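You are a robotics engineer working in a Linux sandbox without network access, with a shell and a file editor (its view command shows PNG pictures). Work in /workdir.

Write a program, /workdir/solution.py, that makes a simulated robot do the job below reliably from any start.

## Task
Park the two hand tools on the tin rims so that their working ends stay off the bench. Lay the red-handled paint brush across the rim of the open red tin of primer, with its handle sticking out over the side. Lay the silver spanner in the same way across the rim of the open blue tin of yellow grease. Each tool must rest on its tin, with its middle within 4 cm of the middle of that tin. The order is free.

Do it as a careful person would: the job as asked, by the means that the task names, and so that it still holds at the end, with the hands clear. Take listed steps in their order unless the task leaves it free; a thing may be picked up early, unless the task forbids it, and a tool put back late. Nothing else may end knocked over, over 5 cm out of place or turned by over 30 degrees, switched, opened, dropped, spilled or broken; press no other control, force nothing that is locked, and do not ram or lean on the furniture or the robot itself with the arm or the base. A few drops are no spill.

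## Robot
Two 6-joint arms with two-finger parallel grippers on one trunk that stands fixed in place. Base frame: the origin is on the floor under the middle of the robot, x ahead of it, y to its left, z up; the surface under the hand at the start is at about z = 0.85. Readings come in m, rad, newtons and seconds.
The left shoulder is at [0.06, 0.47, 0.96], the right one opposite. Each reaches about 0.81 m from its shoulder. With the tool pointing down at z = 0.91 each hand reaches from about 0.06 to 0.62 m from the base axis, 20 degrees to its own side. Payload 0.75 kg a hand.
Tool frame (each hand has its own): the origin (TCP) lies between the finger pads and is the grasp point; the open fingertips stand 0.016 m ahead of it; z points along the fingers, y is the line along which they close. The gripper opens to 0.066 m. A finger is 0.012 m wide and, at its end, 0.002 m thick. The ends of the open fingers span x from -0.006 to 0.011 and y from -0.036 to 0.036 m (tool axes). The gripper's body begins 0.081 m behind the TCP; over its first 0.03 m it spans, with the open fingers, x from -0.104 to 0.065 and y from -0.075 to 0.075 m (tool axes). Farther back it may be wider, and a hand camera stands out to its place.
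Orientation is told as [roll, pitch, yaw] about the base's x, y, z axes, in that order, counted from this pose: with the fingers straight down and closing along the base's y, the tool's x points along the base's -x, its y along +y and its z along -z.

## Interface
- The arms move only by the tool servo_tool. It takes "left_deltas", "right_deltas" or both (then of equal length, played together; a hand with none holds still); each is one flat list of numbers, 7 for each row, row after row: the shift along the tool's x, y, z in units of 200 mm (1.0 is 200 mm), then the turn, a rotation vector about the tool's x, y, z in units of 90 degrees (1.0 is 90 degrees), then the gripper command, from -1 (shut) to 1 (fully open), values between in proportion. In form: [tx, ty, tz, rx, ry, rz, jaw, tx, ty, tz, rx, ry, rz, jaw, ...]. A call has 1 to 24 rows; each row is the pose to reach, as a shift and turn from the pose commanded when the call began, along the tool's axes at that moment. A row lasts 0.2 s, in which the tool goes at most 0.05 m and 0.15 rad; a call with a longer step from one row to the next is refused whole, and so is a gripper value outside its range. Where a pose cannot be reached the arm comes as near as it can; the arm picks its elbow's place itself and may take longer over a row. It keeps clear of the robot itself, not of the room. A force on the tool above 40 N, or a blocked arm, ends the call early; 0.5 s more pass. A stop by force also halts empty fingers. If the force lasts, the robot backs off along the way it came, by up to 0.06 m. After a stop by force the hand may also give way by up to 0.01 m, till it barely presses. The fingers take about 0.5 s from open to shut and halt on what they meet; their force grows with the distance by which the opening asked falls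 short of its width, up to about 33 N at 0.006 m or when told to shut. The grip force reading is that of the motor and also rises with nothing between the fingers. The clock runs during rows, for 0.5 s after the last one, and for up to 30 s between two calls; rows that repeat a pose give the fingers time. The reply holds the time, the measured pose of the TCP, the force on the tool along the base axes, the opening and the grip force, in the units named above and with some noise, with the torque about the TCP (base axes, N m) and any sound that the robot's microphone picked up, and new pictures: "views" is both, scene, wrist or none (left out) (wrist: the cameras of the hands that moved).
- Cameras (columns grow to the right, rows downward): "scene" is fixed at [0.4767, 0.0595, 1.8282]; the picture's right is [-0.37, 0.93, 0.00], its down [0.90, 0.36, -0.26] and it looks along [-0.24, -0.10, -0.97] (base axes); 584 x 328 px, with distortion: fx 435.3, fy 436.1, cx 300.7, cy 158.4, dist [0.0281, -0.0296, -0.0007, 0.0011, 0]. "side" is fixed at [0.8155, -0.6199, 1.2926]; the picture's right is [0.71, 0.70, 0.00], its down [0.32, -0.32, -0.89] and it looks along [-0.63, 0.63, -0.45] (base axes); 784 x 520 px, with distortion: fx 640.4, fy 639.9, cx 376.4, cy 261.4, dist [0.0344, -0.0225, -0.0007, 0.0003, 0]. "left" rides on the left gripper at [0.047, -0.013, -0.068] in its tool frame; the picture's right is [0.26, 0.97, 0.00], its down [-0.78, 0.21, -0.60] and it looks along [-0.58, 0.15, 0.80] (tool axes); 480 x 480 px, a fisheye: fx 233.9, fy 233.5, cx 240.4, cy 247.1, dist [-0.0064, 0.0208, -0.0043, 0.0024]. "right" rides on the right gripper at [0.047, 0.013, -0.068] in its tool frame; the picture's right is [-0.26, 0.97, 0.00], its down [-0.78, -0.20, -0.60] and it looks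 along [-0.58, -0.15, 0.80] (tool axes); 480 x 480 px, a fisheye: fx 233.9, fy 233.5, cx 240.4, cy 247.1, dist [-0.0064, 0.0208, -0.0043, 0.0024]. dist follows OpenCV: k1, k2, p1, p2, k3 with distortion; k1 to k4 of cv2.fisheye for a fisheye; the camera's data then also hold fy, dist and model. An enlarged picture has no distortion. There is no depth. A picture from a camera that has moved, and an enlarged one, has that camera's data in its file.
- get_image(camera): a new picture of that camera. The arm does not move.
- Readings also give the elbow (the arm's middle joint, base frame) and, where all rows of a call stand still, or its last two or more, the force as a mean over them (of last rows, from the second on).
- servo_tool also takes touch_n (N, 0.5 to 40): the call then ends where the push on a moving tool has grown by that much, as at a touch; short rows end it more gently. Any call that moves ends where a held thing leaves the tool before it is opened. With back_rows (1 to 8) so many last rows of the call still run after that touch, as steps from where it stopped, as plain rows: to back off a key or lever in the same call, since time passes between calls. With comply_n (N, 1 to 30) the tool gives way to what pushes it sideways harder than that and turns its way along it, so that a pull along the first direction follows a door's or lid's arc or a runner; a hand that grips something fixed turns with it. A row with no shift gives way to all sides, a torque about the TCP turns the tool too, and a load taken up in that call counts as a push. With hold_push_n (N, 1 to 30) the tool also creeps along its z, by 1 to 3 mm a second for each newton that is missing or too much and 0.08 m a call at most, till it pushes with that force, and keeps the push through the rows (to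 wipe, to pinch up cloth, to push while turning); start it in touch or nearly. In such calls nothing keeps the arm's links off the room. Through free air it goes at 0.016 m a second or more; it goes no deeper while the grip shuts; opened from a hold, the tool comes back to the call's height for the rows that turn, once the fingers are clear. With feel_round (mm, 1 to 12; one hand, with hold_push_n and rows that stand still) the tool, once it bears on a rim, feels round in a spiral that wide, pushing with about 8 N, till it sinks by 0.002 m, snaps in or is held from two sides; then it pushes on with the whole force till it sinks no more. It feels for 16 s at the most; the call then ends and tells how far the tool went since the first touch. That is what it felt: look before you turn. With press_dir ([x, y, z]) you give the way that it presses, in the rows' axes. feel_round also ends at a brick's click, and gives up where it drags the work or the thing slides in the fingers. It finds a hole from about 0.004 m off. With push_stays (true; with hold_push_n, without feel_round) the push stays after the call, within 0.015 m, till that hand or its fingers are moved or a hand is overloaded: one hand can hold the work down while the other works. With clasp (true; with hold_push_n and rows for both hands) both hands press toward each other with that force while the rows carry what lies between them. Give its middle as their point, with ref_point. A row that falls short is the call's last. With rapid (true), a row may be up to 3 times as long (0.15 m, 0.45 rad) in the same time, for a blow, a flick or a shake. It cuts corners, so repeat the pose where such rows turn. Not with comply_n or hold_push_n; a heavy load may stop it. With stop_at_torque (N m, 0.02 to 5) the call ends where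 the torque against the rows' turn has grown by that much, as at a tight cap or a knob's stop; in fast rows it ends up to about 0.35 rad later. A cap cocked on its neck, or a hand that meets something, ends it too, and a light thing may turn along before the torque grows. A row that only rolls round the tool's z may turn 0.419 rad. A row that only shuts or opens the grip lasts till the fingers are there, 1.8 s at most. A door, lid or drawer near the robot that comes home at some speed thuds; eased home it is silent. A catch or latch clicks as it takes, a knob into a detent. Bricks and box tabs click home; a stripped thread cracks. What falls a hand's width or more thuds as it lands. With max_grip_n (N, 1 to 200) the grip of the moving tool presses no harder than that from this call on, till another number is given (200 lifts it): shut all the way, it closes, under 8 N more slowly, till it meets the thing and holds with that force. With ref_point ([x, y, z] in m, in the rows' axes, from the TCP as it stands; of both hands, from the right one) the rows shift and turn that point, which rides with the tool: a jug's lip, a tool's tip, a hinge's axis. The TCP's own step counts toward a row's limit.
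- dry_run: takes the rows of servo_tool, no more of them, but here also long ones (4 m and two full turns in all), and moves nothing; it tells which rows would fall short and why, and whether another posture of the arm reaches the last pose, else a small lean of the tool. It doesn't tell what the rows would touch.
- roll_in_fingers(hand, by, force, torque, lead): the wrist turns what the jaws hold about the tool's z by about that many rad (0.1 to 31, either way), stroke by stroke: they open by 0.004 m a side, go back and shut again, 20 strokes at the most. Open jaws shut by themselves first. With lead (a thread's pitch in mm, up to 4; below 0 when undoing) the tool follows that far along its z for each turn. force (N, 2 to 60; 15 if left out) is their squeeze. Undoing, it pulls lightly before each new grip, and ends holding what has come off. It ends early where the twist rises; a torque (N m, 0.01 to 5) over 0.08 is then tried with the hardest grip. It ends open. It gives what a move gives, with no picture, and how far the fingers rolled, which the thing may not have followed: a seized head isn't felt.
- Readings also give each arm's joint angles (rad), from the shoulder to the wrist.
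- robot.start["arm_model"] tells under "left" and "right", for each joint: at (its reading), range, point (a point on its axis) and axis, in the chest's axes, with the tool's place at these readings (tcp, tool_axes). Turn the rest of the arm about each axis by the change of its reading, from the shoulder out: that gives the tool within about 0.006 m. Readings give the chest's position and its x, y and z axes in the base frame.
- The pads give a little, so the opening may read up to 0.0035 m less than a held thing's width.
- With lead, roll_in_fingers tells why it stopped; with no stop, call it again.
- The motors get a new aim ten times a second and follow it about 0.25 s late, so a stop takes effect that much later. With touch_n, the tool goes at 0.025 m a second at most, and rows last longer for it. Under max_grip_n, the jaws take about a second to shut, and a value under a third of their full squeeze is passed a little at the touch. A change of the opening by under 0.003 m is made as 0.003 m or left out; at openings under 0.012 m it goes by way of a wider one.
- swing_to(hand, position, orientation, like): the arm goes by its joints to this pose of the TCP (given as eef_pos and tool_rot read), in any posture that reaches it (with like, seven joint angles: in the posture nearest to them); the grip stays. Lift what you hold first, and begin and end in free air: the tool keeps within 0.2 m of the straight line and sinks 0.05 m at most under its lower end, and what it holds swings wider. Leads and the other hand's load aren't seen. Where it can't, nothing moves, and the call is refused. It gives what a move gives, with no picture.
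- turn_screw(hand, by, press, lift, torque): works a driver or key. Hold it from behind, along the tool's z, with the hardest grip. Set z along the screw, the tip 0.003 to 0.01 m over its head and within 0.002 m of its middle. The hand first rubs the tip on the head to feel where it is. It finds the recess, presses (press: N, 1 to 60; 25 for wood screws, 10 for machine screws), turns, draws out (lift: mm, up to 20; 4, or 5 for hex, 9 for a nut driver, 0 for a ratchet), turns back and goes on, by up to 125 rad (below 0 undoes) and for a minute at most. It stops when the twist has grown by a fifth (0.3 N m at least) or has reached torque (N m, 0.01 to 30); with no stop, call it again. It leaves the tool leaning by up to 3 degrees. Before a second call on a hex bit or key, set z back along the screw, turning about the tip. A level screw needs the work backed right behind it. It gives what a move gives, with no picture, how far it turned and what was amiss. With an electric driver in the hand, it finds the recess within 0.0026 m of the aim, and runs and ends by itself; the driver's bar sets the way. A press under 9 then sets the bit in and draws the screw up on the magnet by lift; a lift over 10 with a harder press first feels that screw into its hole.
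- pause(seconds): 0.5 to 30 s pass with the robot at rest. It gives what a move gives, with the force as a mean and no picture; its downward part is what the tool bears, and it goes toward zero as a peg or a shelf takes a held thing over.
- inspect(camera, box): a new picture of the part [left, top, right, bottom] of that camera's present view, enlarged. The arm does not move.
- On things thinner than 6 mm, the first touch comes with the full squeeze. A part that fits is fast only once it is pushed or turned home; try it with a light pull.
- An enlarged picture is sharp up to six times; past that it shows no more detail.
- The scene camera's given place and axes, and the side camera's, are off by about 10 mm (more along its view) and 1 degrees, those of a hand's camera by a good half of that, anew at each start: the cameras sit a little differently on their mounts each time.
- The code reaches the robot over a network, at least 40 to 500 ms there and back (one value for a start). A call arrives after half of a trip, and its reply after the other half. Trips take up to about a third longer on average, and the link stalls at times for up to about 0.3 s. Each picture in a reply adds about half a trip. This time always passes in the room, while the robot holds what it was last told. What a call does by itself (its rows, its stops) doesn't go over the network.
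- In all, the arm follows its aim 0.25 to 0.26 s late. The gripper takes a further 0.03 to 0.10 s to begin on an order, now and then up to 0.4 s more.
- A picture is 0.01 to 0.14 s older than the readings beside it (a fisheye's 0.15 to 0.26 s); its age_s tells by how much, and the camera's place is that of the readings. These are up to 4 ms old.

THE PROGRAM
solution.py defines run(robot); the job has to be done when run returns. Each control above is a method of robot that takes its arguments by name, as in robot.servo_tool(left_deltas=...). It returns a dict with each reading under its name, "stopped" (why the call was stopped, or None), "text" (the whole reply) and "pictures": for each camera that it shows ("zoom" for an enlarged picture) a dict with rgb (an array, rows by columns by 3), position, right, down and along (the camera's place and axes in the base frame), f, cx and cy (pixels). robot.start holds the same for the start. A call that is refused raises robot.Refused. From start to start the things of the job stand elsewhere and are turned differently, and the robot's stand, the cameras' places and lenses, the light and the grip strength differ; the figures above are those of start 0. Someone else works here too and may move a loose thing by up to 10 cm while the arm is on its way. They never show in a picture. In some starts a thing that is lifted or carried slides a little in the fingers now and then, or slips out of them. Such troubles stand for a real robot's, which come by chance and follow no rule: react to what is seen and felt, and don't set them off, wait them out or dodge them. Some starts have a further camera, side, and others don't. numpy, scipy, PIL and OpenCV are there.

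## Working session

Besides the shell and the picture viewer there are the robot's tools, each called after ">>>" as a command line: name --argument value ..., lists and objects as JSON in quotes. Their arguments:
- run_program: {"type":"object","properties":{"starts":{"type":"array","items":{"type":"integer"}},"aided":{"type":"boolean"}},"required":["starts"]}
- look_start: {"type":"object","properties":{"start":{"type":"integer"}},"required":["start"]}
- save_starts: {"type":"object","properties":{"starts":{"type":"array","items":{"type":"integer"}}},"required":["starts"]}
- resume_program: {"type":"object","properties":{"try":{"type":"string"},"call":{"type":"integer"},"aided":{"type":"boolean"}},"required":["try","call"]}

Start 0 reads:
time: 0.0
left_eef_pos: [0.3144, 0.1631, 1.078]
left_tool_rot: [0.011, 0.007, 0.0]
left_ft_force: [-0.6, 0.2, 0.4]
left_ft_torque: [-0.01, -0.02, 0.01]
left_width: 0.066
left_gripper_force: 0.0
left_joint angles: [0.878, 0.147, 0.0, 1.325, 0.0, 1.682, 0.878]
left_elbow: [0.1261, 0.3911, 1.248]
right_eef_pos: [0.3199, -0.1522, 1.0179]
right_tool_rot: [-0.009, 0.007, 0.0]
right_ft_force: [-0.7, 0.7, -0.2]
right_ft_torque: [0.02, -0.01, -0.02]
right_width: 0.066
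right_gripper_force: 0.1
right_joint angles: [0.885, 0.185, 0.0, 1.473, 0.0, 1.496, 0.883]
right_elbow: [0.1322, -0.3819, 1.2438]
chest position: [-0.0001, 0.0002, 0.9598]
chest axes: [[1.0, 0.0, 0.0], [0.0, 1.0, 0.0], [0.0, 0.0, 1.0]]
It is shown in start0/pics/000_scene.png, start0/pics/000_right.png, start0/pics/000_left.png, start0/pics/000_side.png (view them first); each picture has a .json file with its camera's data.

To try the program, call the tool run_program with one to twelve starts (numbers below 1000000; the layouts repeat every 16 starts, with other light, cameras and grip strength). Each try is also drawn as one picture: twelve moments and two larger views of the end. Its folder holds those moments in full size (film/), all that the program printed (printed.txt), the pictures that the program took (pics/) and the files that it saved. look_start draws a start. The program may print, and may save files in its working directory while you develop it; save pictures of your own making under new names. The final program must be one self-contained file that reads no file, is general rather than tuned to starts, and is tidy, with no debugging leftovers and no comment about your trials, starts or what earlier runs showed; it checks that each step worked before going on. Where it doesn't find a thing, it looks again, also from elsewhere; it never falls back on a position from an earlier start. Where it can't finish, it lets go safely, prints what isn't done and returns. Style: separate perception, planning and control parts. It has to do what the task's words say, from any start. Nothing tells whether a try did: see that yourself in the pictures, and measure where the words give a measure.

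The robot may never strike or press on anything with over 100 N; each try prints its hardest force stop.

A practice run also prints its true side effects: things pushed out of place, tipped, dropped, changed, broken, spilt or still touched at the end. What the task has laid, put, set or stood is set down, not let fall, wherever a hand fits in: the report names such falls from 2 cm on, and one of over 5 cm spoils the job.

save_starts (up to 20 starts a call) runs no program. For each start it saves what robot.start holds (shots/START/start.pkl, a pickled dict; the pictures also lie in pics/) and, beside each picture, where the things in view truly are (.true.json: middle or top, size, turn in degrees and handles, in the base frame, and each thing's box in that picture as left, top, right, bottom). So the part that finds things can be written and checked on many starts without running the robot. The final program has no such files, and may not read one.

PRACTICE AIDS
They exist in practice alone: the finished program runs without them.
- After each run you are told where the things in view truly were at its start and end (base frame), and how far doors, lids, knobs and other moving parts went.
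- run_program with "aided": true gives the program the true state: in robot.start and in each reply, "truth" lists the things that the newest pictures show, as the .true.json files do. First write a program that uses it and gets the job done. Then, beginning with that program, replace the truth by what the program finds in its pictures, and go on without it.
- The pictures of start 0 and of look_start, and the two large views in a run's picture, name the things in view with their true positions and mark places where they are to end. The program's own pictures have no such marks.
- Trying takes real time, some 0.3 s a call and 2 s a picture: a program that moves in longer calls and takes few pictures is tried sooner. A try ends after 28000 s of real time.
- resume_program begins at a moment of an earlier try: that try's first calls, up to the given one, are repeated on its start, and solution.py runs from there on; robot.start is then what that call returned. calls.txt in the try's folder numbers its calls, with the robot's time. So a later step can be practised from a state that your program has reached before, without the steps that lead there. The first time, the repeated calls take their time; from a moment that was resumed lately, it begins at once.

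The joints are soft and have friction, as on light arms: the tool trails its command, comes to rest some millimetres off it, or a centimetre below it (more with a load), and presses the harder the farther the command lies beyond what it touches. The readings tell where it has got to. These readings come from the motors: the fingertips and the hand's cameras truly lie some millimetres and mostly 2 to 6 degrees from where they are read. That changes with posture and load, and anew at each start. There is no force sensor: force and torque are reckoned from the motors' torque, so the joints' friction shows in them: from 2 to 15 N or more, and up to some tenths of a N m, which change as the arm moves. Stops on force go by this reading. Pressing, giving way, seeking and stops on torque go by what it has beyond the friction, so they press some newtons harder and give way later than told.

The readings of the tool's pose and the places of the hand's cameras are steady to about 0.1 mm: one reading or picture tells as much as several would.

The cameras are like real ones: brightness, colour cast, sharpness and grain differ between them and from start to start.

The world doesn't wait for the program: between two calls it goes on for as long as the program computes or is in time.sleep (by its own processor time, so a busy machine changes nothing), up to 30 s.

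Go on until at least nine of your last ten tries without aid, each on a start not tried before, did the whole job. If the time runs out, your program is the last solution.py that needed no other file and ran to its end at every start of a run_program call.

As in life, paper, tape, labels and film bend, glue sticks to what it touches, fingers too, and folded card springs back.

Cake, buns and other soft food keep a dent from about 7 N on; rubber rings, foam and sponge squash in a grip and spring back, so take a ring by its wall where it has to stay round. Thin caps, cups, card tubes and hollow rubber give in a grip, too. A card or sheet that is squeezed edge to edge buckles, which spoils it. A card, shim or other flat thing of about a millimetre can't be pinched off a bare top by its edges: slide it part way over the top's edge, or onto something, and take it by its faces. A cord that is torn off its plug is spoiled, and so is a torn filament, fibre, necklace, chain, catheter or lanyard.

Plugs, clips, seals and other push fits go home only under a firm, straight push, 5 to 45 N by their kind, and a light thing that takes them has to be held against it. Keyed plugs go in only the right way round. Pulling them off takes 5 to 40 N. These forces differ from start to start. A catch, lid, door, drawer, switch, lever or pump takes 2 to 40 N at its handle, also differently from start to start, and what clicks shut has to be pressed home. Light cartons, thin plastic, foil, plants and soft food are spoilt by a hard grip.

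```bash
cd /workdir; ls -laR . | head -50; cat start0/pics/*.json; nproc; free -g; python3 -V; pip list 2>/dev/null
```

```text
.:
total 16
drwxr-xr-x  4 agent agent 4096 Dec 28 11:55 .
drwxr-xr-x 22 root  root  4096 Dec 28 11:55 ..
drwxr-xr-x  2 agent agent 4096 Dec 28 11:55 pics
drwxr-xr-x  3 agent agent 4096 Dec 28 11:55 start0

./pics:
total 8
drwxr-xr-x 2 agent agent 4096 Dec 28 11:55 .
drwxr-xr-x 4 agent agent 4096 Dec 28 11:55 ..

./start0:
total 12
drwxr-xr-x 3 agent agent 4096 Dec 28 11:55 .
drwxr-xr-x 4 agent agent 4096 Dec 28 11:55 ..
drwxr-xr-x 2 agent agent 4096 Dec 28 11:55 pics

./start0/pics:
total 1616
drwxr-xr-x 2 agent agent   4096 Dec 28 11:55 .
drwxr-xr-x 3 agent agent   4096 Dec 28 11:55 ..
-rw-r--r-- 1 agent agent    275 Jan  1  1970 000_left.json
-rw-r--r-- 1 agent agent 324650 Jan  1  1970 000_left.png
-rw-r--r-- 1 agent agent    277 Jan  1  1970 000_right.json
-rw-r--r-- 1 agent agent 353752 Jan  1  1970 000_right.png
-rw-r--r-- 1 agent agent    274 Jan  1  1970 000_scene.json
-rw-r--r-- 1 agent agent 286797 Jan  1  1970 000_scene.png
-rw-r--r-- 1 agent agent    276 Jan  1  1970 000_side.json
-rw-r--r-- 1 agent agent 654327 Jan  1  1970 000_side.png
{"position": [0.2675, 0.1508, 1.1471], "right": [-0.2562, 0.9665, 0.0118], "down": [0.7797, 0.1994, 0.5936], "along": [0.5714, 0.1614, -0.8046], "f": 233.9, "cx": 240.4, "cy": 247.1, "fy": 233.5, "dist": [-0.0064, 0.0208, -0.0043, 0.0024], "model": "fisheye", "age_s": 0.228}{"position": [0.2732, -0.1397, 1.0855], "right": [0.2545, 0.967, -0.0102], "down": [0.7795, -0.1988, 0.5941], "along": [0.5724, -0.1591, -0.8043], "f": 233.9, "cx": 240.4, "cy": 247.1, "fy": 233.5, "dist": [-0.0064, 0.0208, -0.0043, 0.0024], "model": "fisheye", "age_s": 0.215}{"position": [0.4767, 0.0595, 1.8282], "right": [-0.37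, 0.929, 0.0], "down": [0.8976, 0.3575, -0.2577], "along": [-0.2394, -0.0954, -0.9662], "f": 435.3, "cx": 300.7, "cy": 158.4, "fy": 436.1, "dist": [0.0281, -0.0296, -0.0007, 0.0011, 0], "model": "radial", "age_s": 0.097}{"position": [0.8155, -0.6199, 1.2926], "right": [0.7101, 0.7041, 0.0], "down": [0.3192, -0.322, -0.8913], "along": [-0.6276, 0.6329, -0.4534], "f": 640.4, "cx": 376.4, "cy": 261.4, "fy": 639.9, "dist": [0.0344, -0.0225, -0.0007, 0.0003, 0], "model": "radial", "age_s": 0.109}2
               total        used        free      shared  buff/cache   available
Mem:               3           0           3           0           0           3
Swap:              0           0           0
Python 3.13.15
```

View /workdir/start0/pics/000_scene.png

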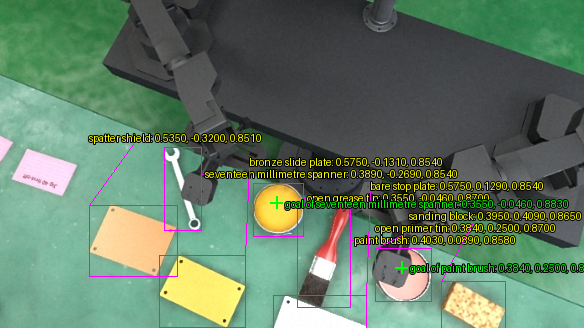

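View /workdir/start0/pics/000_side.png

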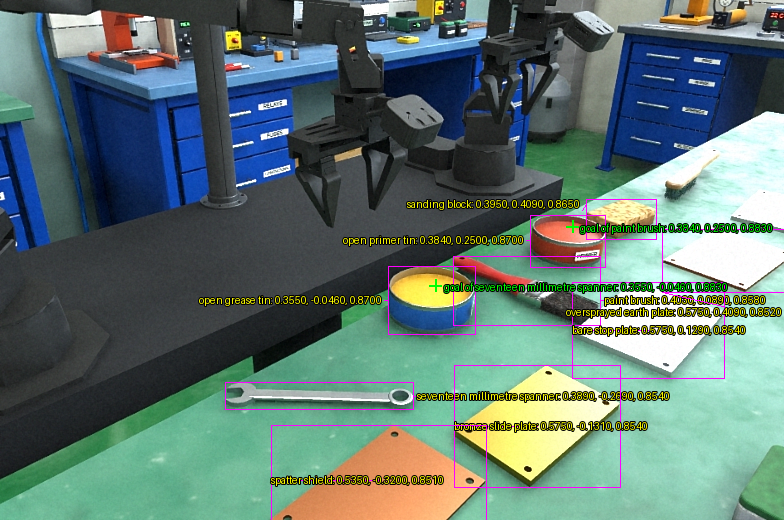

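View /workdir/start0/pics/000_left.png

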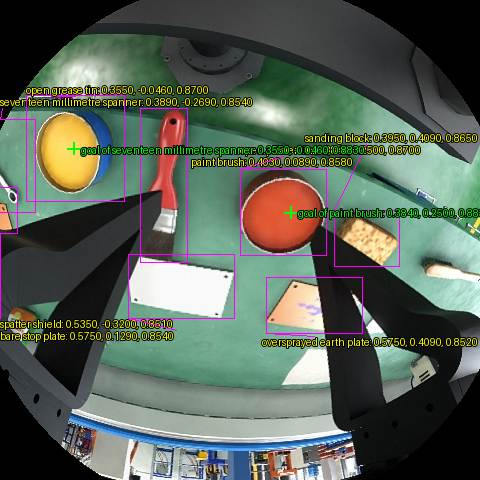

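View /workdir/start0/pics/000_right.png

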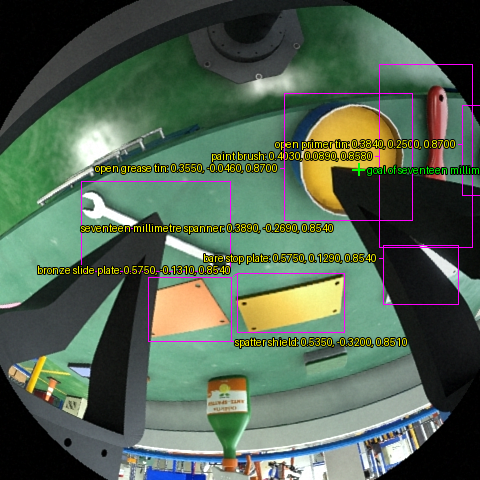

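>>> save_starts --starts '[0,1,2,3,4,5,6,7,8,9,10,11,12,13,14,15,16,17,18,19]'

```text
shots/0: start.pkl, pics/000_scene.true.json, pics/000_right.true.json, pics/000_left.true.json, pics/000_side.true.json
shots/1: start.pkl, pics/000_scene.true.json, pics/000_right.true.json, pics/000_left.true.json, pics/000_side.true.json
shots/2: start.pkl, pics/000_scene.true.json, pics/000_right.true.json, pics/000_left.true.json, pics/000_side.true.json
shots/3: start.pkl, pics/000_scene.true.json, pics/000_right.true.json, pics/000_left.true.json, pics/000_side.true.json
shots/4: start.pkl, pics/000_scene.true.json, pics/000_right.true.json, pics/000_left.true.json, pics/000_side.true.json
shots/5: start.pkl, pics/000_scene.true.json, pics/000_right.true.json, pics/000_left.true.json, pics/000_side.true.json
shots/6: start.pkl, pics/000_scene.true.json, pics/000_right.true.json, pics/000_left.true.json, pics/000_side.true.json
shots/7: start.pkl, pics/000_scene.true.json, pics/000_right.true.json, pics/000_left.true.json, pics/000_side.true.json
shots/8: start.pkl, pics/000_scene.true.json, pics/000_right.true.json, pics/000_left.true.json, pics/000_side.true.json
shots/9: start.pkl, pics/000_scene.true.json, pics/000_right.true.json, pics/000_left.true.json, pics/000_side.true.json
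shots/10: start.pkl, pics/000_scene.true.json, pics/000_right.true.json, pics/000_left.true.json, pics/000_side.true.json
shots/11: start.pkl, pics/000_scene.true.json, pics/000_right.true.json, pics/000_left.true.json, pics/000_side.true.json
shots/12: start.pkl, pics/000_scene.true.json, pics/000_right.true.json, pics/000_left.true.json, pics/000_side.true.json
shots/13: start.pkl, pics/000_scene.true.json, pics/000_right.true.json, pics/000_left.true.json, pics/000_side.true.json
shots/14: start.pkl, pics/000_scene.true.json, pics/000_right.true.json, pics/000_left.true.json, pics/000_side.true.json
shots/15: start.pkl, pics/000_scene.true.json, pics/000_right.true.json, pics/000_left.true.json, pics/000_side.true.json
shots/16: start.pkl, pics/000_scene.true.json, pics/000_right.true.json, pics/000_left.true.json, pics/000_side.true.json
shots/17: start.pkl, pics/000_scene.true.json, pics/000_right.true.json, pics/000_left.true.json, pics/000_side.true.json
shots/18: start.pkl, pics/000_scene.true.json, pics/000_right.true.json, pics/000_left.true.json, pics/000_side.true.json
shots/19: start.pkl, pics/000_scene.true.json, pics/000_right.true.json, pics/000_left.true.json, pics/000_side.true.json
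```

```bash
cd /workdir; cat > /tmp/lay.py <<'E'
import json,glob,pickle,numpy as np
for s in range(20):
    th={}
    for f in glob.glob(f'shots/{s}/pics/*.true.json'):
        for t in json.load(open(f))['things']: th[t['name']]=t
    d=pickle.load(open(f'shots/{s}/start.pkl','rb'))
    print('--',s,list(d['pictures']),d['left_eef_pos'],d['right_eef_pos'],d['chest position'],d['pictures']['scene']['position'],d['pictures']['scene']['rgb'].shape,d['pictures']['scene']['f'])
    for n in sorted(th):
        t=th[n]
        print('   ',n,t['centre'],t['size'],t['yaw'],t['foot_top_z'],t.get('handles',''))
E
python3 /tmp/lay.py
```

```text
-- 0 ['scene', 'right', 'left', 'side'] [0.3144, 0.1631, 1.078] [0.3199, -0.1522, 1.0179] [-0.0001, 0.0002, 0.9598] [0.4767 0.0595 1.8282] (328, 584, 3) 435.3
    bare stop plate [0.575, 0.129, 0.854] [0.18, 0.12, 0.008] -88.0 [0.85, 0.858] 
    bronze slide plate [0.575, -0.131, 0.854] [0.16, 0.09, 0.008] -92.0 [0.85, 0.858] 
    open grease tin [0.355, -0.046, 0.87] [0.111, 0.111, 0.04] 121.0 [0.85, 0.89] 
    open primer tin [0.384, 0.25, 0.87] [0.111, 0.111, 0.04] 62.0 [0.85, 0.89] 
    oversprayed earth plate [0.575, 0.409, 0.852] [0.18, 0.12, 0.005] -94.0 [0.85, 0.855] 
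    paint brush [0.403, 0.089, 0.858] [0.22, 0.051, 0.017] 0.0 [0.85, 0.867] [[0.339, 0.089, 0.858]]
    sanding block [0.395, 0.409, 0.865] [0.11, 0.062, 0.03] -98.0 [0.85, 0.88] 
    seventeen millimetre spanner [0.389, -0.269, 0.854] [0.202, 0.035, 0.008] -137.0 [0.85, 0.857] 
    spatter shield [0.535, -0.32, 0.851] [0.16, 0.11, 0.003] -87.0 [0.85, 0.853] 
-- 1 ['scene', 'right', 'left', 'side'] [0.3464, 0.314, 1.0949] [0.2896, -0.0011, 1.0161] [-0.0002, -0.0, 0.96] [ 0.4322 -0.0834  1.7797] (328, 584, 3) 385.8
    bare stop plate [0.525, 0.28, 0.854] [0.18, 0.12, 0.008] -88.0 [0.85, 0.858] 
    bronze slide plate [0.525, 0.02, 0.854] [0.16, 0.09, 0.008] -92.0 [0.85, 0.858] 
    open grease tin [0.387, 0.041, 0.87] [0.111, 0.111, 0.04] 26.0 [0.85, 0.89] 
    open primer tin [0.306, 0.358, 0.87] [0.111, 0.111, 0.04] 120.0 [0.85, 0.89] 
    oversprayed earth plate [0.525, 0.56, 0.852] [0.18, 0.12, 0.005] -94.0 [0.85, 0.855] 
    paint brush [0.353, 0.24, 0.858] [0.22, 0.051, 0.017] 0.0 [0.85, 0.867] [[0.289, 0.24, 0.858]]
    sanding block [0.345, 0.56, 0.865] [0.11, 0.062, 0.03] -98.0 [0.85, 0.88] 
    seventeen millimetre spanner [0.342, -0.121, 0.854] [0.202, 0.035, 0.008] 176.0 [0.85, 0.857] 
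    spatter shield [0.485, -0.27, 0.851] [0.16, 0.11, 0.003] -87.0 [0.85, 0.853] 
-- 2 ['scene', 'right', 'left', 'side'] [0.336, 0.1123, 1.0487] [0.3295, -0.1301, 1.0176] [-0.0002, 0.0001, 0.96] [0.3201 0.1241 1.7924] (328, 584, 3) 359.8
    bare stop plate [0.575, 0.097, 0.854] [0.18, 0.12, 0.008] -88.0 [0.85, 0.858] 
    bronze slide plate [0.575, -0.163, 0.854] [0.16, 0.09, 0.008] -92.0 [0.85, 0.858] 
    open grease tin [0.384, -0.057, 0.87] [0.111, 0.111, 0.04] 90.0 [0.85, 0.89] 
    open primer tin [0.423, 0.195, 0.87] [0.111, 0.111, 0.04] -76.0 [0.85, 0.89] 
    oversprayed earth plate [0.575, 0.377, 0.852] [0.18, 0.12, 0.005] -94.0 [0.85, 0.855] 
    paint brush [0.403, 0.057, 0.858] [0.22, 0.051, 0.017] 0.0 [0.85, 0.867] [[0.339, 0.057, 0.858]]
    sanding block [0.395, 0.377, 0.865] [0.11, 0.062, 0.03] -98.0 [0.85, 0.88] 
    seventeen millimetre spanner [0.368, -0.278, 0.854] [0.202, 0.035, 0.008] -30.0 [0.85, 0.857] 
    spatter shield [0.535, -0.37, 0.851] [0.16, 0.11, 0.003] -87.0 [0.85, 0.853] 
-- 3 ['scene', 'right', 'left', 'side'] [0.3325, 0.1213, 1.0172] [0.2918, -0.201, 1.1168] [-0.0001, 0.0001, 0.9598] [ 0.0036 -0.0061  1.8604] (328, 584, 3) 450.5
    bare stop plate [0.525, 0.133, 0.854] [0.18, 0.12, 0.008] -88.0 [0.85, 0.858] 
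    bronze slide plate [0.525, -0.127, 0.854] [0.16, 0.09, 0.008] -92.0 [0.85, 0.858] 
    open grease tin [0.316, -0.168, 0.87] [0.111, 0.111, 0.04] 18.0 [0.85, 0.89] 
    open primer tin [0.323, 0.273, 0.87] [0.111, 0.111, 0.04] 90.0 [0.85, 0.89] 
    oversprayed earth plate [0.525, 0.413, 0.852] [0.18, 0.12, 0.005] -94.0 [0.85, 0.855] 
    paint brush [0.325, 0.101, 0.858] [0.22, 0.051, 0.017] -33.0 [0.85, 0.867] [[0.271, 0.136, 0.858]]
    sanding block [0.345, 0.413, 0.865] [0.11, 0.062, 0.03] -98.0 [0.85, 0.88] 
    seventeen millimetre spanner [0.32, -0.392, 0.854] [0.202, 0.035, 0.008] 112.0 [0.85, 0.857] 
    spatter shield [0.485, -0.32, 0.851] [0.16, 0.11, 0.003] -87.0 [0.85, 0.853] 
-- 4 ['scene', 'right', 'left', 'side'] [0.3123, 0.2793, 1.0774] [0.3533, -0.0241, 1.0149] [0.0, -0.0002, 0.96] [-0.1992  0.2615  2.1064] (328, 584, 3) 450.5
    bare stop plate [0.475, 0.216, 0.854] [0.18, 0.12, 0.008] -88.0 [0.85, 0.858] 
    bronze slide plate [0.475, -0.044, 0.854] [0.16, 0.09, 0.008] -92.0 [0.85, 0.858] Traceback (most recent call last):
  File "/tmp/lay.py", line 10, in <module>
    print('   ',n,t['centre'],t['size'],t['yaw'],t['foot_top_z'],t.get('handles',''))
                              ~^^^^^^^^
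KeyError: 'size'
```

```bash
cd /workdir; mkdir -p dev; cat > dev/mont.py <<'E'
import pickle,numpy as np,cv2,sys
def tile(ims,cols,w,h):
    rows=(len(ims)+cols-1)//cols
    out=np.zeros((rows*h,cols*w,3),np.uint8)
    for i,(lab,im) in enumerate(ims):
        s=min(w/im.shape[1],h/im.shape[0])
        im=cv2.resize(im,None,fx=s,fy=s,interpolation=cv2.INTER_AREA if s<1 else cv2.INTER_CUBIC)[:h,:w]
        im=np.ascontiguousarray(im)
        cv2.putText(im,str(lab),(4,16),0,0.5,(255,255,0),2)
        out[(i//cols)*h:(i//cols)*h+im.shape[0],(i%cols)*w:(i%cols)*w+im.shape[1]]=im
    return out
if __name__=='__main__':
  for cam,w,h,c in (('scene',584,340,3),('side',520,345,3),('left',440,440,4),('right',440,440,4)):
    for part in (0,1):
        ims=[]
        for s in range(part*9 if c==3 else part*8,(part*9+9) if c==3 else part*8+8):
            d=pickle.load(open(f'shots/{s}/start.pkl','rb'))
            ims.append((s,d['pictures'][cam]['rgb']))
        cv2.imwrite(f'dev/m_{cam}{part}.png',tile(ims,c,w,h)[...,::-1])
E
python3 dev/mont.py
```

```text
(no output)
```

```bash
cd /workdir; cat > /tmp/lay.py <<'E'
import json,glob,pickle,numpy as np
for s in range(20):
    th={}
    for f in glob.glob(f'shots/{s}/pics/*.true.json'):
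        for t in json.load(open(f))['things']: th[t['name']]=t
    d=pickle.load(open(f'shots/{s}/start.pkl','rb'))
    print('--',s,list(d['pictures']),d['left_eef_pos'],d['right_eef_pos'],d['pictures']['scene']['position'],d['pictures']['scene']['f'])
    for n in sorted(th):
        t=th[n]
        if 'size' not in t: print('   ',t); continue
        if any(k in n for k in('tin','brush','spanner')): print('   ',n,t['centre'],t['size'],t['yaw'],t['foot_top_z'])
E
python3 /tmp/lay.py
```

```text
-- 0 ['scene', 'right', 'left', 'side'] [0.3144, 0.1631, 1.078] [0.3199, -0.1522, 1.0179] [0.4767 0.0595 1.8282] 435.3
    open grease tin [0.355, -0.046, 0.87] [0.111, 0.111, 0.04] 121.0 [0.85, 0.89]
    open primer tin [0.384, 0.25, 0.87] [0.111, 0.111, 0.04] 62.0 [0.85, 0.89]
    paint brush [0.403, 0.089, 0.858] [0.22, 0.051, 0.017] 0.0 [0.85, 0.867]
    seventeen millimetre spanner [0.389, -0.269, 0.854] [0.202, 0.035, 0.008] -137.0 [0.85, 0.857]
-- 1 ['scene', 'right', 'left', 'side'] [0.3464, 0.314, 1.0949] [0.2896, -0.0011, 1.0161] [ 0.4322 -0.0834  1.7797] 385.8
    open grease tin [0.387, 0.041, 0.87] [0.111, 0.111, 0.04] 26.0 [0.85, 0.89]
    open primer tin [0.306, 0.358, 0.87] [0.111, 0.111, 0.04] 120.0 [0.85, 0.89]
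    paint brush [0.353, 0.24, 0.858] [0.22, 0.051, 0.017] 0.0 [0.85, 0.867]
    seventeen millimetre spanner [0.342, -0.121, 0.854] [0.202, 0.035, 0.008] 176.0 [0.85, 0.857]
-- 2 ['scene', 'right', 'left', 'side'] [0.336, 0.1123, 1.0487] [0.3295, -0.1301, 1.0176] [0.3201 0.1241 1.7924] 359.8
    open grease tin [0.384, -0.057, 0.87] [0.111, 0.111, 0.04] 90.0 [0.85, 0.89]
    open primer tin [0.423, 0.195, 0.87] [0.111, 0.111, 0.04] -76.0 [0.85, 0.89]
    paint brush [0.403, 0.057, 0.858] [0.22, 0.051, 0.017] 0.0 [0.85, 0.867]
    seventeen millimetre spanner [0.368, -0.278, 0.854] [0.202, 0.035, 0.008] -30.0 [0.85, 0.857]
-- 3 ['scene', 'right', 'left', 'side'] [0.3325, 0.1213, 1.0172] [0.2918, -0.201, 1.1168] [ 0.0036 -0.0061  1.8604] 450.5
    open grease tin [0.316, -0.168, 0.87] [0.111, 0.111, 0.04] 18.0 [0.85, 0.89]
    open primer tin [0.323, 0.273, 0.87] [0.111, 0.111, 0.04] 90.0 [0.85, 0.89]
    paint brush [0.325, 0.101, 0.858] [0.22, 0.051, 0.017] -33.0 [0.85, 0.867]
    seventeen millimetre spanner [0.32, -0.392, 0.854] [0.202, 0.035, 0.008] 112.0 [0.85, 0.857]
-- 4 ['scene', 'right', 'left', 'side'] [0.3123, 0.2793, 1.0774] [0.3533, -0.0241, 1.0149] [-0.1992  0.2615  2.1064] 450.5
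    {'name': 'grease pad', 'centre': [0.69, -0.08, 0.866], 'corners': [[0.72, -0.125, 0.853], [0.72, -0.035, 0.853], [0.66, -0.035, 0.853], [0.66, -0.125, 0.879]], 'top_z': 0.882, 'box': [51, 267, 76, 292]}
    open grease tin [0.252, 0.013, 0.87] [0.111, 0.111, 0.04] 27.0 [0.85, 0.89]
    open primer tin [0.259, 0.344, 0.87] [0.111, 0.111, 0.04] -99.0 [0.85, 0.89]
    paint brush [0.303, 0.176, 0.858] [0.22, 0.051, 0.017] 0.0 [0.85, 0.867]
    seventeen millimetre spanner [0.268, -0.208, 0.854] [0.202, 0.035, 0.008] -121.0 [0.85, 0.857]
-- 5 ['scene', 'right', 'left', 'side'] [0.3327, 0.1222, 1.0172] [0.3472, -0.2327, 1.0385] [ 0.3682 -0.4009  2.1593] 423.2
    {'name': 'anti-spatter spray trigger', 'centre': [0.785, -0.284, 1.075], 'handles': [[0.785, -0.277, 1.07]], 'moves': 'turns', 'axis': [-1.0, 0.0, 0.0], 'pivot': [0.785, -0.288, 1.098], 'now': -0.0, 'shut_open': [0.0, 20.0]}
    open grease tin [0.311, -0.06, 0.87] [0.111, 0.111, 0.04] -66.0 [0.85, 0.89]
    open primer tin [0.374, 0.211, 0.87] [0.111, 0.111, 0.04] 157.0 [0.85, 0.89]
    paint brush [0.353, 0.091, 0.858] [0.22, 0.051, 0.017] 0.0 [0.85, 0.867]
    seventeen millimetre spanner [0.336, -0.353, 0.854] [0.202, 0.035, 0.008] -80.0 [0.85, 0.857]
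-- 6 ['scene', 'right', 'left', 'side'] [0.3414, 0.0949, 1.0172] [0.2723, -0.2261, 1.1389] [0.578  0.1109 2.1954] 450.5
    open grease tin [0.362, -0.117, 0.87] [0.111, 0.111, 0.04] 46.0 [0.85, 0.89]
    open primer tin [0.371, 0.199, 0.87] [0.111, 0.111, 0.04] -125.0 [0.85, 0.89]
    paint brush [0.387, 0.045, 0.858] [0.22, 0.051, 0.017] -175.0 [0.85, 0.867]
    seventeen millimetre spanner [0.393, -0.465, 0.854] [0.202, 0.035, 0.008] -89.0 [0.85, 0.857]
-- 7 ['scene', 'right', 'left', 'side'] [0.2711, 0.2285, 1.1462] [0.3476, -0.067, 1.0173] [ 0.5996 -0.0452  1.7772] 398.3
    {'name': 'grease pad', 'centre': [0.74, -0.08, 0.866], 'corners': [[0.77, -0.125, 0.853], [0.77, -0.035, 0.853], [0.71, -0.035, 0.853], [0.71, -0.125, 0.879]], 'top_z': 0.882, 'box': [70, 286, 80, 296]}
    open grease tin [0.295, 0.051, 0.87] [0.111, 0.111, 0.04] 3.0 [0.85, 0.89]
    open primer tin [0.309, 0.302, 0.87] [0.111, 0.111, 0.04] -170.0 [0.85, 0.89]
    paint brush [0.339, 0.189, 0.858] [0.22, 0.051, 0.017] 2.0 [0.85, 0.867]
    seventeen millimetre spanner [0.427, -0.219, 0.854] [0.202, 0.035, 0.008] 1.0 [0.85, 0.857]
-- 8 ['scene', 'right', 'left', 'side'] [0.3553, 0.2213, 1.0175] [0.3361, -0.1116, 1.0172] [-0.0632 -0.1456  1.8087] 398.2
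    {'name': 'grease pad', 'centre': [0.74, -0.03, 0.866], 'corners': [[0.77, -0.075, 0.853], [0.77, 0.015, 0.853], [0.71, 0.015, 0.853], [0.71, -0.075, 0.879]], 'top_z': 0.882, 'box': [95, 332, 107, 351]}
    open grease tin [0.308, -0.07, 0.87] [0.111, 0.111, 0.04] -15.0 [0.85, 0.89]
    open primer tin [0.362, 0.342, 0.87] [0.111, 0.111, 0.04] 9.0 [0.85, 0.89]
    paint brush [0.338, 0.178, 0.858] [0.22, 0.051, 0.017] -141.0 [0.85, 0.867]
    seventeen millimetre spanner [0.342, -0.273, 0.854] [0.202, 0.035, 0.008] -106.0 [0.85, 0.857]
-- 9 ['scene', 'right', 'left', 'side'] [0.2832, 0.2129, 1.1353] [0.273, -0.099, 1.0884] [ 0.5778 -0.1571  1.8231] 410.9
    open grease tin [0.349, 0.024, 0.87] [0.111, 0.111, 0.04] 168.0 [0.85, 0.89]
    open primer tin [0.374, 0.306, 0.87] [0.111, 0.111, 0.04] -9.0 [0.85, 0.89]
    paint brush [0.353, 0.189, 0.858] [0.22, 0.051, 0.017] 0.0 [0.85, 0.867]
    seventeen millimetre spanner [0.347, -0.324, 0.854] [0.202, 0.035, 0.008] 64.0 [0.85, 0.857]
-- 10 ['scene', 'right', 'left', 'side'] [0.3722, 0.1919, 1.0177] [0.3401, -0.0995, 1.04] [0.0654 0.0714 1.8356] 375.4
    {'name': 'grease pad', 'centre': [0.69, -0.13, 0.866], 'corners': [[0.72, -0.175, 0.853], [0.72, -0.085, 0.853], [0.66, -0.085, 0.853], [0.66, -0.175, 0.879]], 'top_z': 0.882}
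    open grease tin [0.245, 0.018, 0.87] [0.111, 0.111, 0.04] 87.0 [0.85, 0.89]
    open primer tin [0.261, 0.267, 0.87] [0.111, 0.111, 0.04] 26.0 [0.85, 0.89]
    paint brush [0.303, 0.124, 0.858] [0.22, 0.051, 0.017] 0.0 [0.85, 0.867]
    seventeen millimetre spanner [0.259, -0.301, 0.854] [0.202, 0.035, 0.008] 98.0 [0.85, 0.857]
-- 11 ['scene', 'right', 'left', 'side'] [0.3369, 0.1101, 1.0165] [0.3105, -0.1713, 1.0836] [-0.0297  0.0201  1.8332] 435.2
    {'name': 'anti-spatter spray trigger', 'centre': [0.735, -0.233, 1.075], 'handles': [[0.735, -0.226, 1.07]], 'moves': 'turns', 'axis': [-1.0, 0.0, 0.0], 'pivot': [0.735, -0.237, 1.098], 'now': -0.0, 'shut_open': [0.0, 20.0]}
    {'name': 'grease pad', 'centre': [0.69, -0.03, 0.866], 'corners': [[0.72, -0.075, 0.853], [0.72, 0.015, 0.853], [0.66, 0.015, 0.853], [0.66, -0.075, 0.879]], 'top_z': 0.882, 'box': [93, 304, 137, 344]}
    open grease tin [0.324, -0.103, 0.87] [0.111, 0.111, 0.04] 75.0 [0.85, 0.89]
    open primer tin [0.276, 0.256, 0.87] [0.111, 0.111, 0.04] -156.0 [0.85, 0.89]
    paint brush [0.279, 0.097, 0.858] [0.22, 0.051, 0.017] 27.0 [0.85, 0.867]
    seventeen millimetre spanner [0.231, -0.341, 0.854] [0.202, 0.035, 0.008] -97.0 [0.85, 0.857]
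-- 12 ['scene', 'right', 'left', 'side'] [0.3207, 0.1509, 1.0565] [0.2694, -0.1079, 1.0901] [0.0703 0.1278 1.7755] 391.0
    open grease tin [0.392, -0.068, 0.87] [0.111, 0.111, 0.04] 14.0 [0.85, 0.89]
    open primer tin [0.322, 0.266, 0.87] [0.111, 0.111, 0.04] -81.0 [0.85, 0.89]
    paint brush [0.272, 0.078, 0.858] [0.22, 0.051, 0.017] 91.0 [0.85, 0.867]
    seventeen millimetre spanner [0.281, -0.213, 0.854] [0.202, 0.035, 0.008] -89.0 [0.85, 0.857]
-- 13 ['scene', 'right', 'left', 'side'] [0.3023, 0.1854, 1.1257] [0.2748, -0.092, 1.068] [ 0.4395 -0.1689  1.8395] 285.3
    open grease tin [0.319, 0.001, 0.87] [0.111, 0.111, 0.04] 157.0 [0.85, 0.89]
    open primer tin [0.37, 0.294, 0.87] [0.111, 0.111, 0.04] -90.0 [0.85, 0.89]
    paint brush [0.335, 0.15, 0.858] [0.22, 0.051, 0.017] 158.0 [0.85, 0.867]
    seventeen millimetre spanner [0.375, -0.29, 0.854] [0.202, 0.035, 0.008] 79.0 [0.85, 0.857]
-- 14 ['scene', 'right', 'left', 'side'] [0.4402, 0.352, 1.0597] [0.3509, -0.0471, 1.016] [-0.078   0.0942  1.7746] 450.5
    {'name': 'grease pad', 'centre': [0.74, -0.08, 0.866], 'corners': [[0.77, -0.125, 0.853], [0.77, -0.035, 0.853], [0.71, -0.035, 0.853], [0.71, -0.125, 0.879]], 'top_z': 0.882}
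    open grease tin [0.301, 0.067, 0.87] [0.111, 0.111, 0.04] -171.0 [0.85, 0.89]
    open primer tin [0.37, 0.366, 0.87] [0.111, 0.111, 0.04] -90.0 [0.85, 0.89]
    paint brush [0.33, 0.222, 0.858] [0.22, 0.051, 0.017] -151.0 [0.85, 0.867]
    seventeen millimetre spanner [0.331, -0.17, 0.854] [0.202, 0.035, 0.008] -123.0 [0.85, 0.857]
    wire brush [0.345, 0.72, 0.87] [0.266, 0.03, 0.04] -86.0 [0.85, 0.89]
-- 15 ['scene', 'right', 'left', 'side'] [0.3864, 0.4232, 1.1053] [0.2893, 0.0197, 1.0157] [0.5804 0.2124 1.7445] 407.0
    open grease tin [0.318, 0.116, 0.87] [0.111, 0.111, 0.04] -92.0 [0.85, 0.89]
    open primer tin [0.369, 0.356, 0.87] [0.111, 0.111, 0.04] -90.0 [0.85, 0.89]
    paint brush [0.353, 0.244, 0.858] [0.22, 0.051, 0.017] 0.0 [0.85, 0.867]
    seventeen millimetre spanner [0.317, -0.122, 0.854] [0.202, 0.035, 0.008] 68.0 [0.85, 0.857]
    wire brush [0.345, 0.77, 0.87] [0.266, 0.03, 0.04] -86.0 [0.85, 0.89]
-- 16 ['scene', 'right', 'left', 'side'] [0.3707, 0.194, 1.0174] [0.2662, -0.1164, 1.0713] [0.6138 0.0688 2.1558] 450.5
    open grease tin [0.355, -0.046, 0.87] [0.111, 0.111, 0.04] 121.0 [0.85, 0.89]
    open primer tin [0.384, 0.25, 0.87] [0.111, 0.111, 0.04] 62.0 [0.85, 0.89]
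    paint brush [0.403, 0.089, 0.858] [0.22, 0.051, 0.017] 0.0 [0.85, 0.867]
    seventeen millimetre spanner [0.389, -0.269, 0.854] [0.202, 0.035, 0.008] -137.0 [0.85, 0.857]
-- 17 ['scene', 'right', 'left', 'side'] [0.3495, 0.343, 1.1475] [0.3532, -0.0249, 1.0162] [ 0.3978 -0.0813  1.7869] 371.5
    {'name': 'grease pad', 'centre': [0.74, -0.03, 0.866], 'corners': [[0.77, -0.075, 0.853], [0.77, 0.015, 0.853], [0.71, 0.015, 0.853], [0.71, -0.075, 0.879]], 'top_z': 0.882, 'box': [38, 258, 67, 282]}
    open grease tin [0.387, 0.041, 0.87] [0.111, 0.111, 0.04] 26.0 [0.85, 0.89]
    open primer tin [0.306, 0.358, 0.87] [0.111, 0.111, 0.04] 120.0 [0.85, 0.89]
    paint brush [0.353, 0.24, 0.858] [0.22, 0.051, 0.017] 0.0 [0.85, 0.867]
    seventeen millimetre spanner [0.342, -0.121, 0.854] [0.202, 0.035, 0.008] 176.0 [0.85, 0.857]
-- 18 ['scene', 'right', 'left', 'side'] [0.3229, 0.1461, 1.0487] [0.2701, -0.106, 1.0892] [ 0.625  -0.1126  1.7468] 450.5
    open grease tin [0.384, -0.057, 0.87] [0.111, 0.111, 0.04] 90.0 [0.85, 0.89]
    open primer tin [0.423, 0.195, 0.87] [0.111, 0.111, 0.04] -76.0 [0.85, 0.89]
    paint brush [0.403, 0.057, 0.858] [0.22, 0.051, 0.017] 0.0 [0.85, 0.867]
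    seventeen millimetre spanner [0.368, -0.278, 0.854] [0.202, 0.035, 0.008] -30.0 [0.85, 0.857]
-- 19 ['scene', 'right', 'left', 'side'] [0.3408, 0.095, 1.0466] [0.3424, -0.24, 1.0494] [-0.0964 -0.0331  2.1982] 450.5
    {'name': 'anti-spatter spray trigger', 'centre': [0.785, -0.284, 1.075], 'handles': [[0.785, -0.277, 1.07]], 'moves': 'turns', 'axis': [-1.0, 0.0, 0.0], 'pivot': [0.785, -0.288, 1.098], 'now': -0.0, 'shut_open': [0.0, 20.0]}
    open grease tin [0.316, -0.168, 0.87] [0.111, 0.111, 0.04] 18.0 [0.85, 0.89]
    open primer tin [0.323, 0.273, 0.87] [0.111, 0.111, 0.04] 90.0 [0.85, 0.89]
    paint brush [0.325, 0.101, 0.858] [0.22, 0.051, 0.017] -33.0 [0.85, 0.867]
    seventeen millimetre spanner [0.32, -0.392, 0.854] [0.202, 0.035, 0.008] 112.0 [0.85, 0.857]
```

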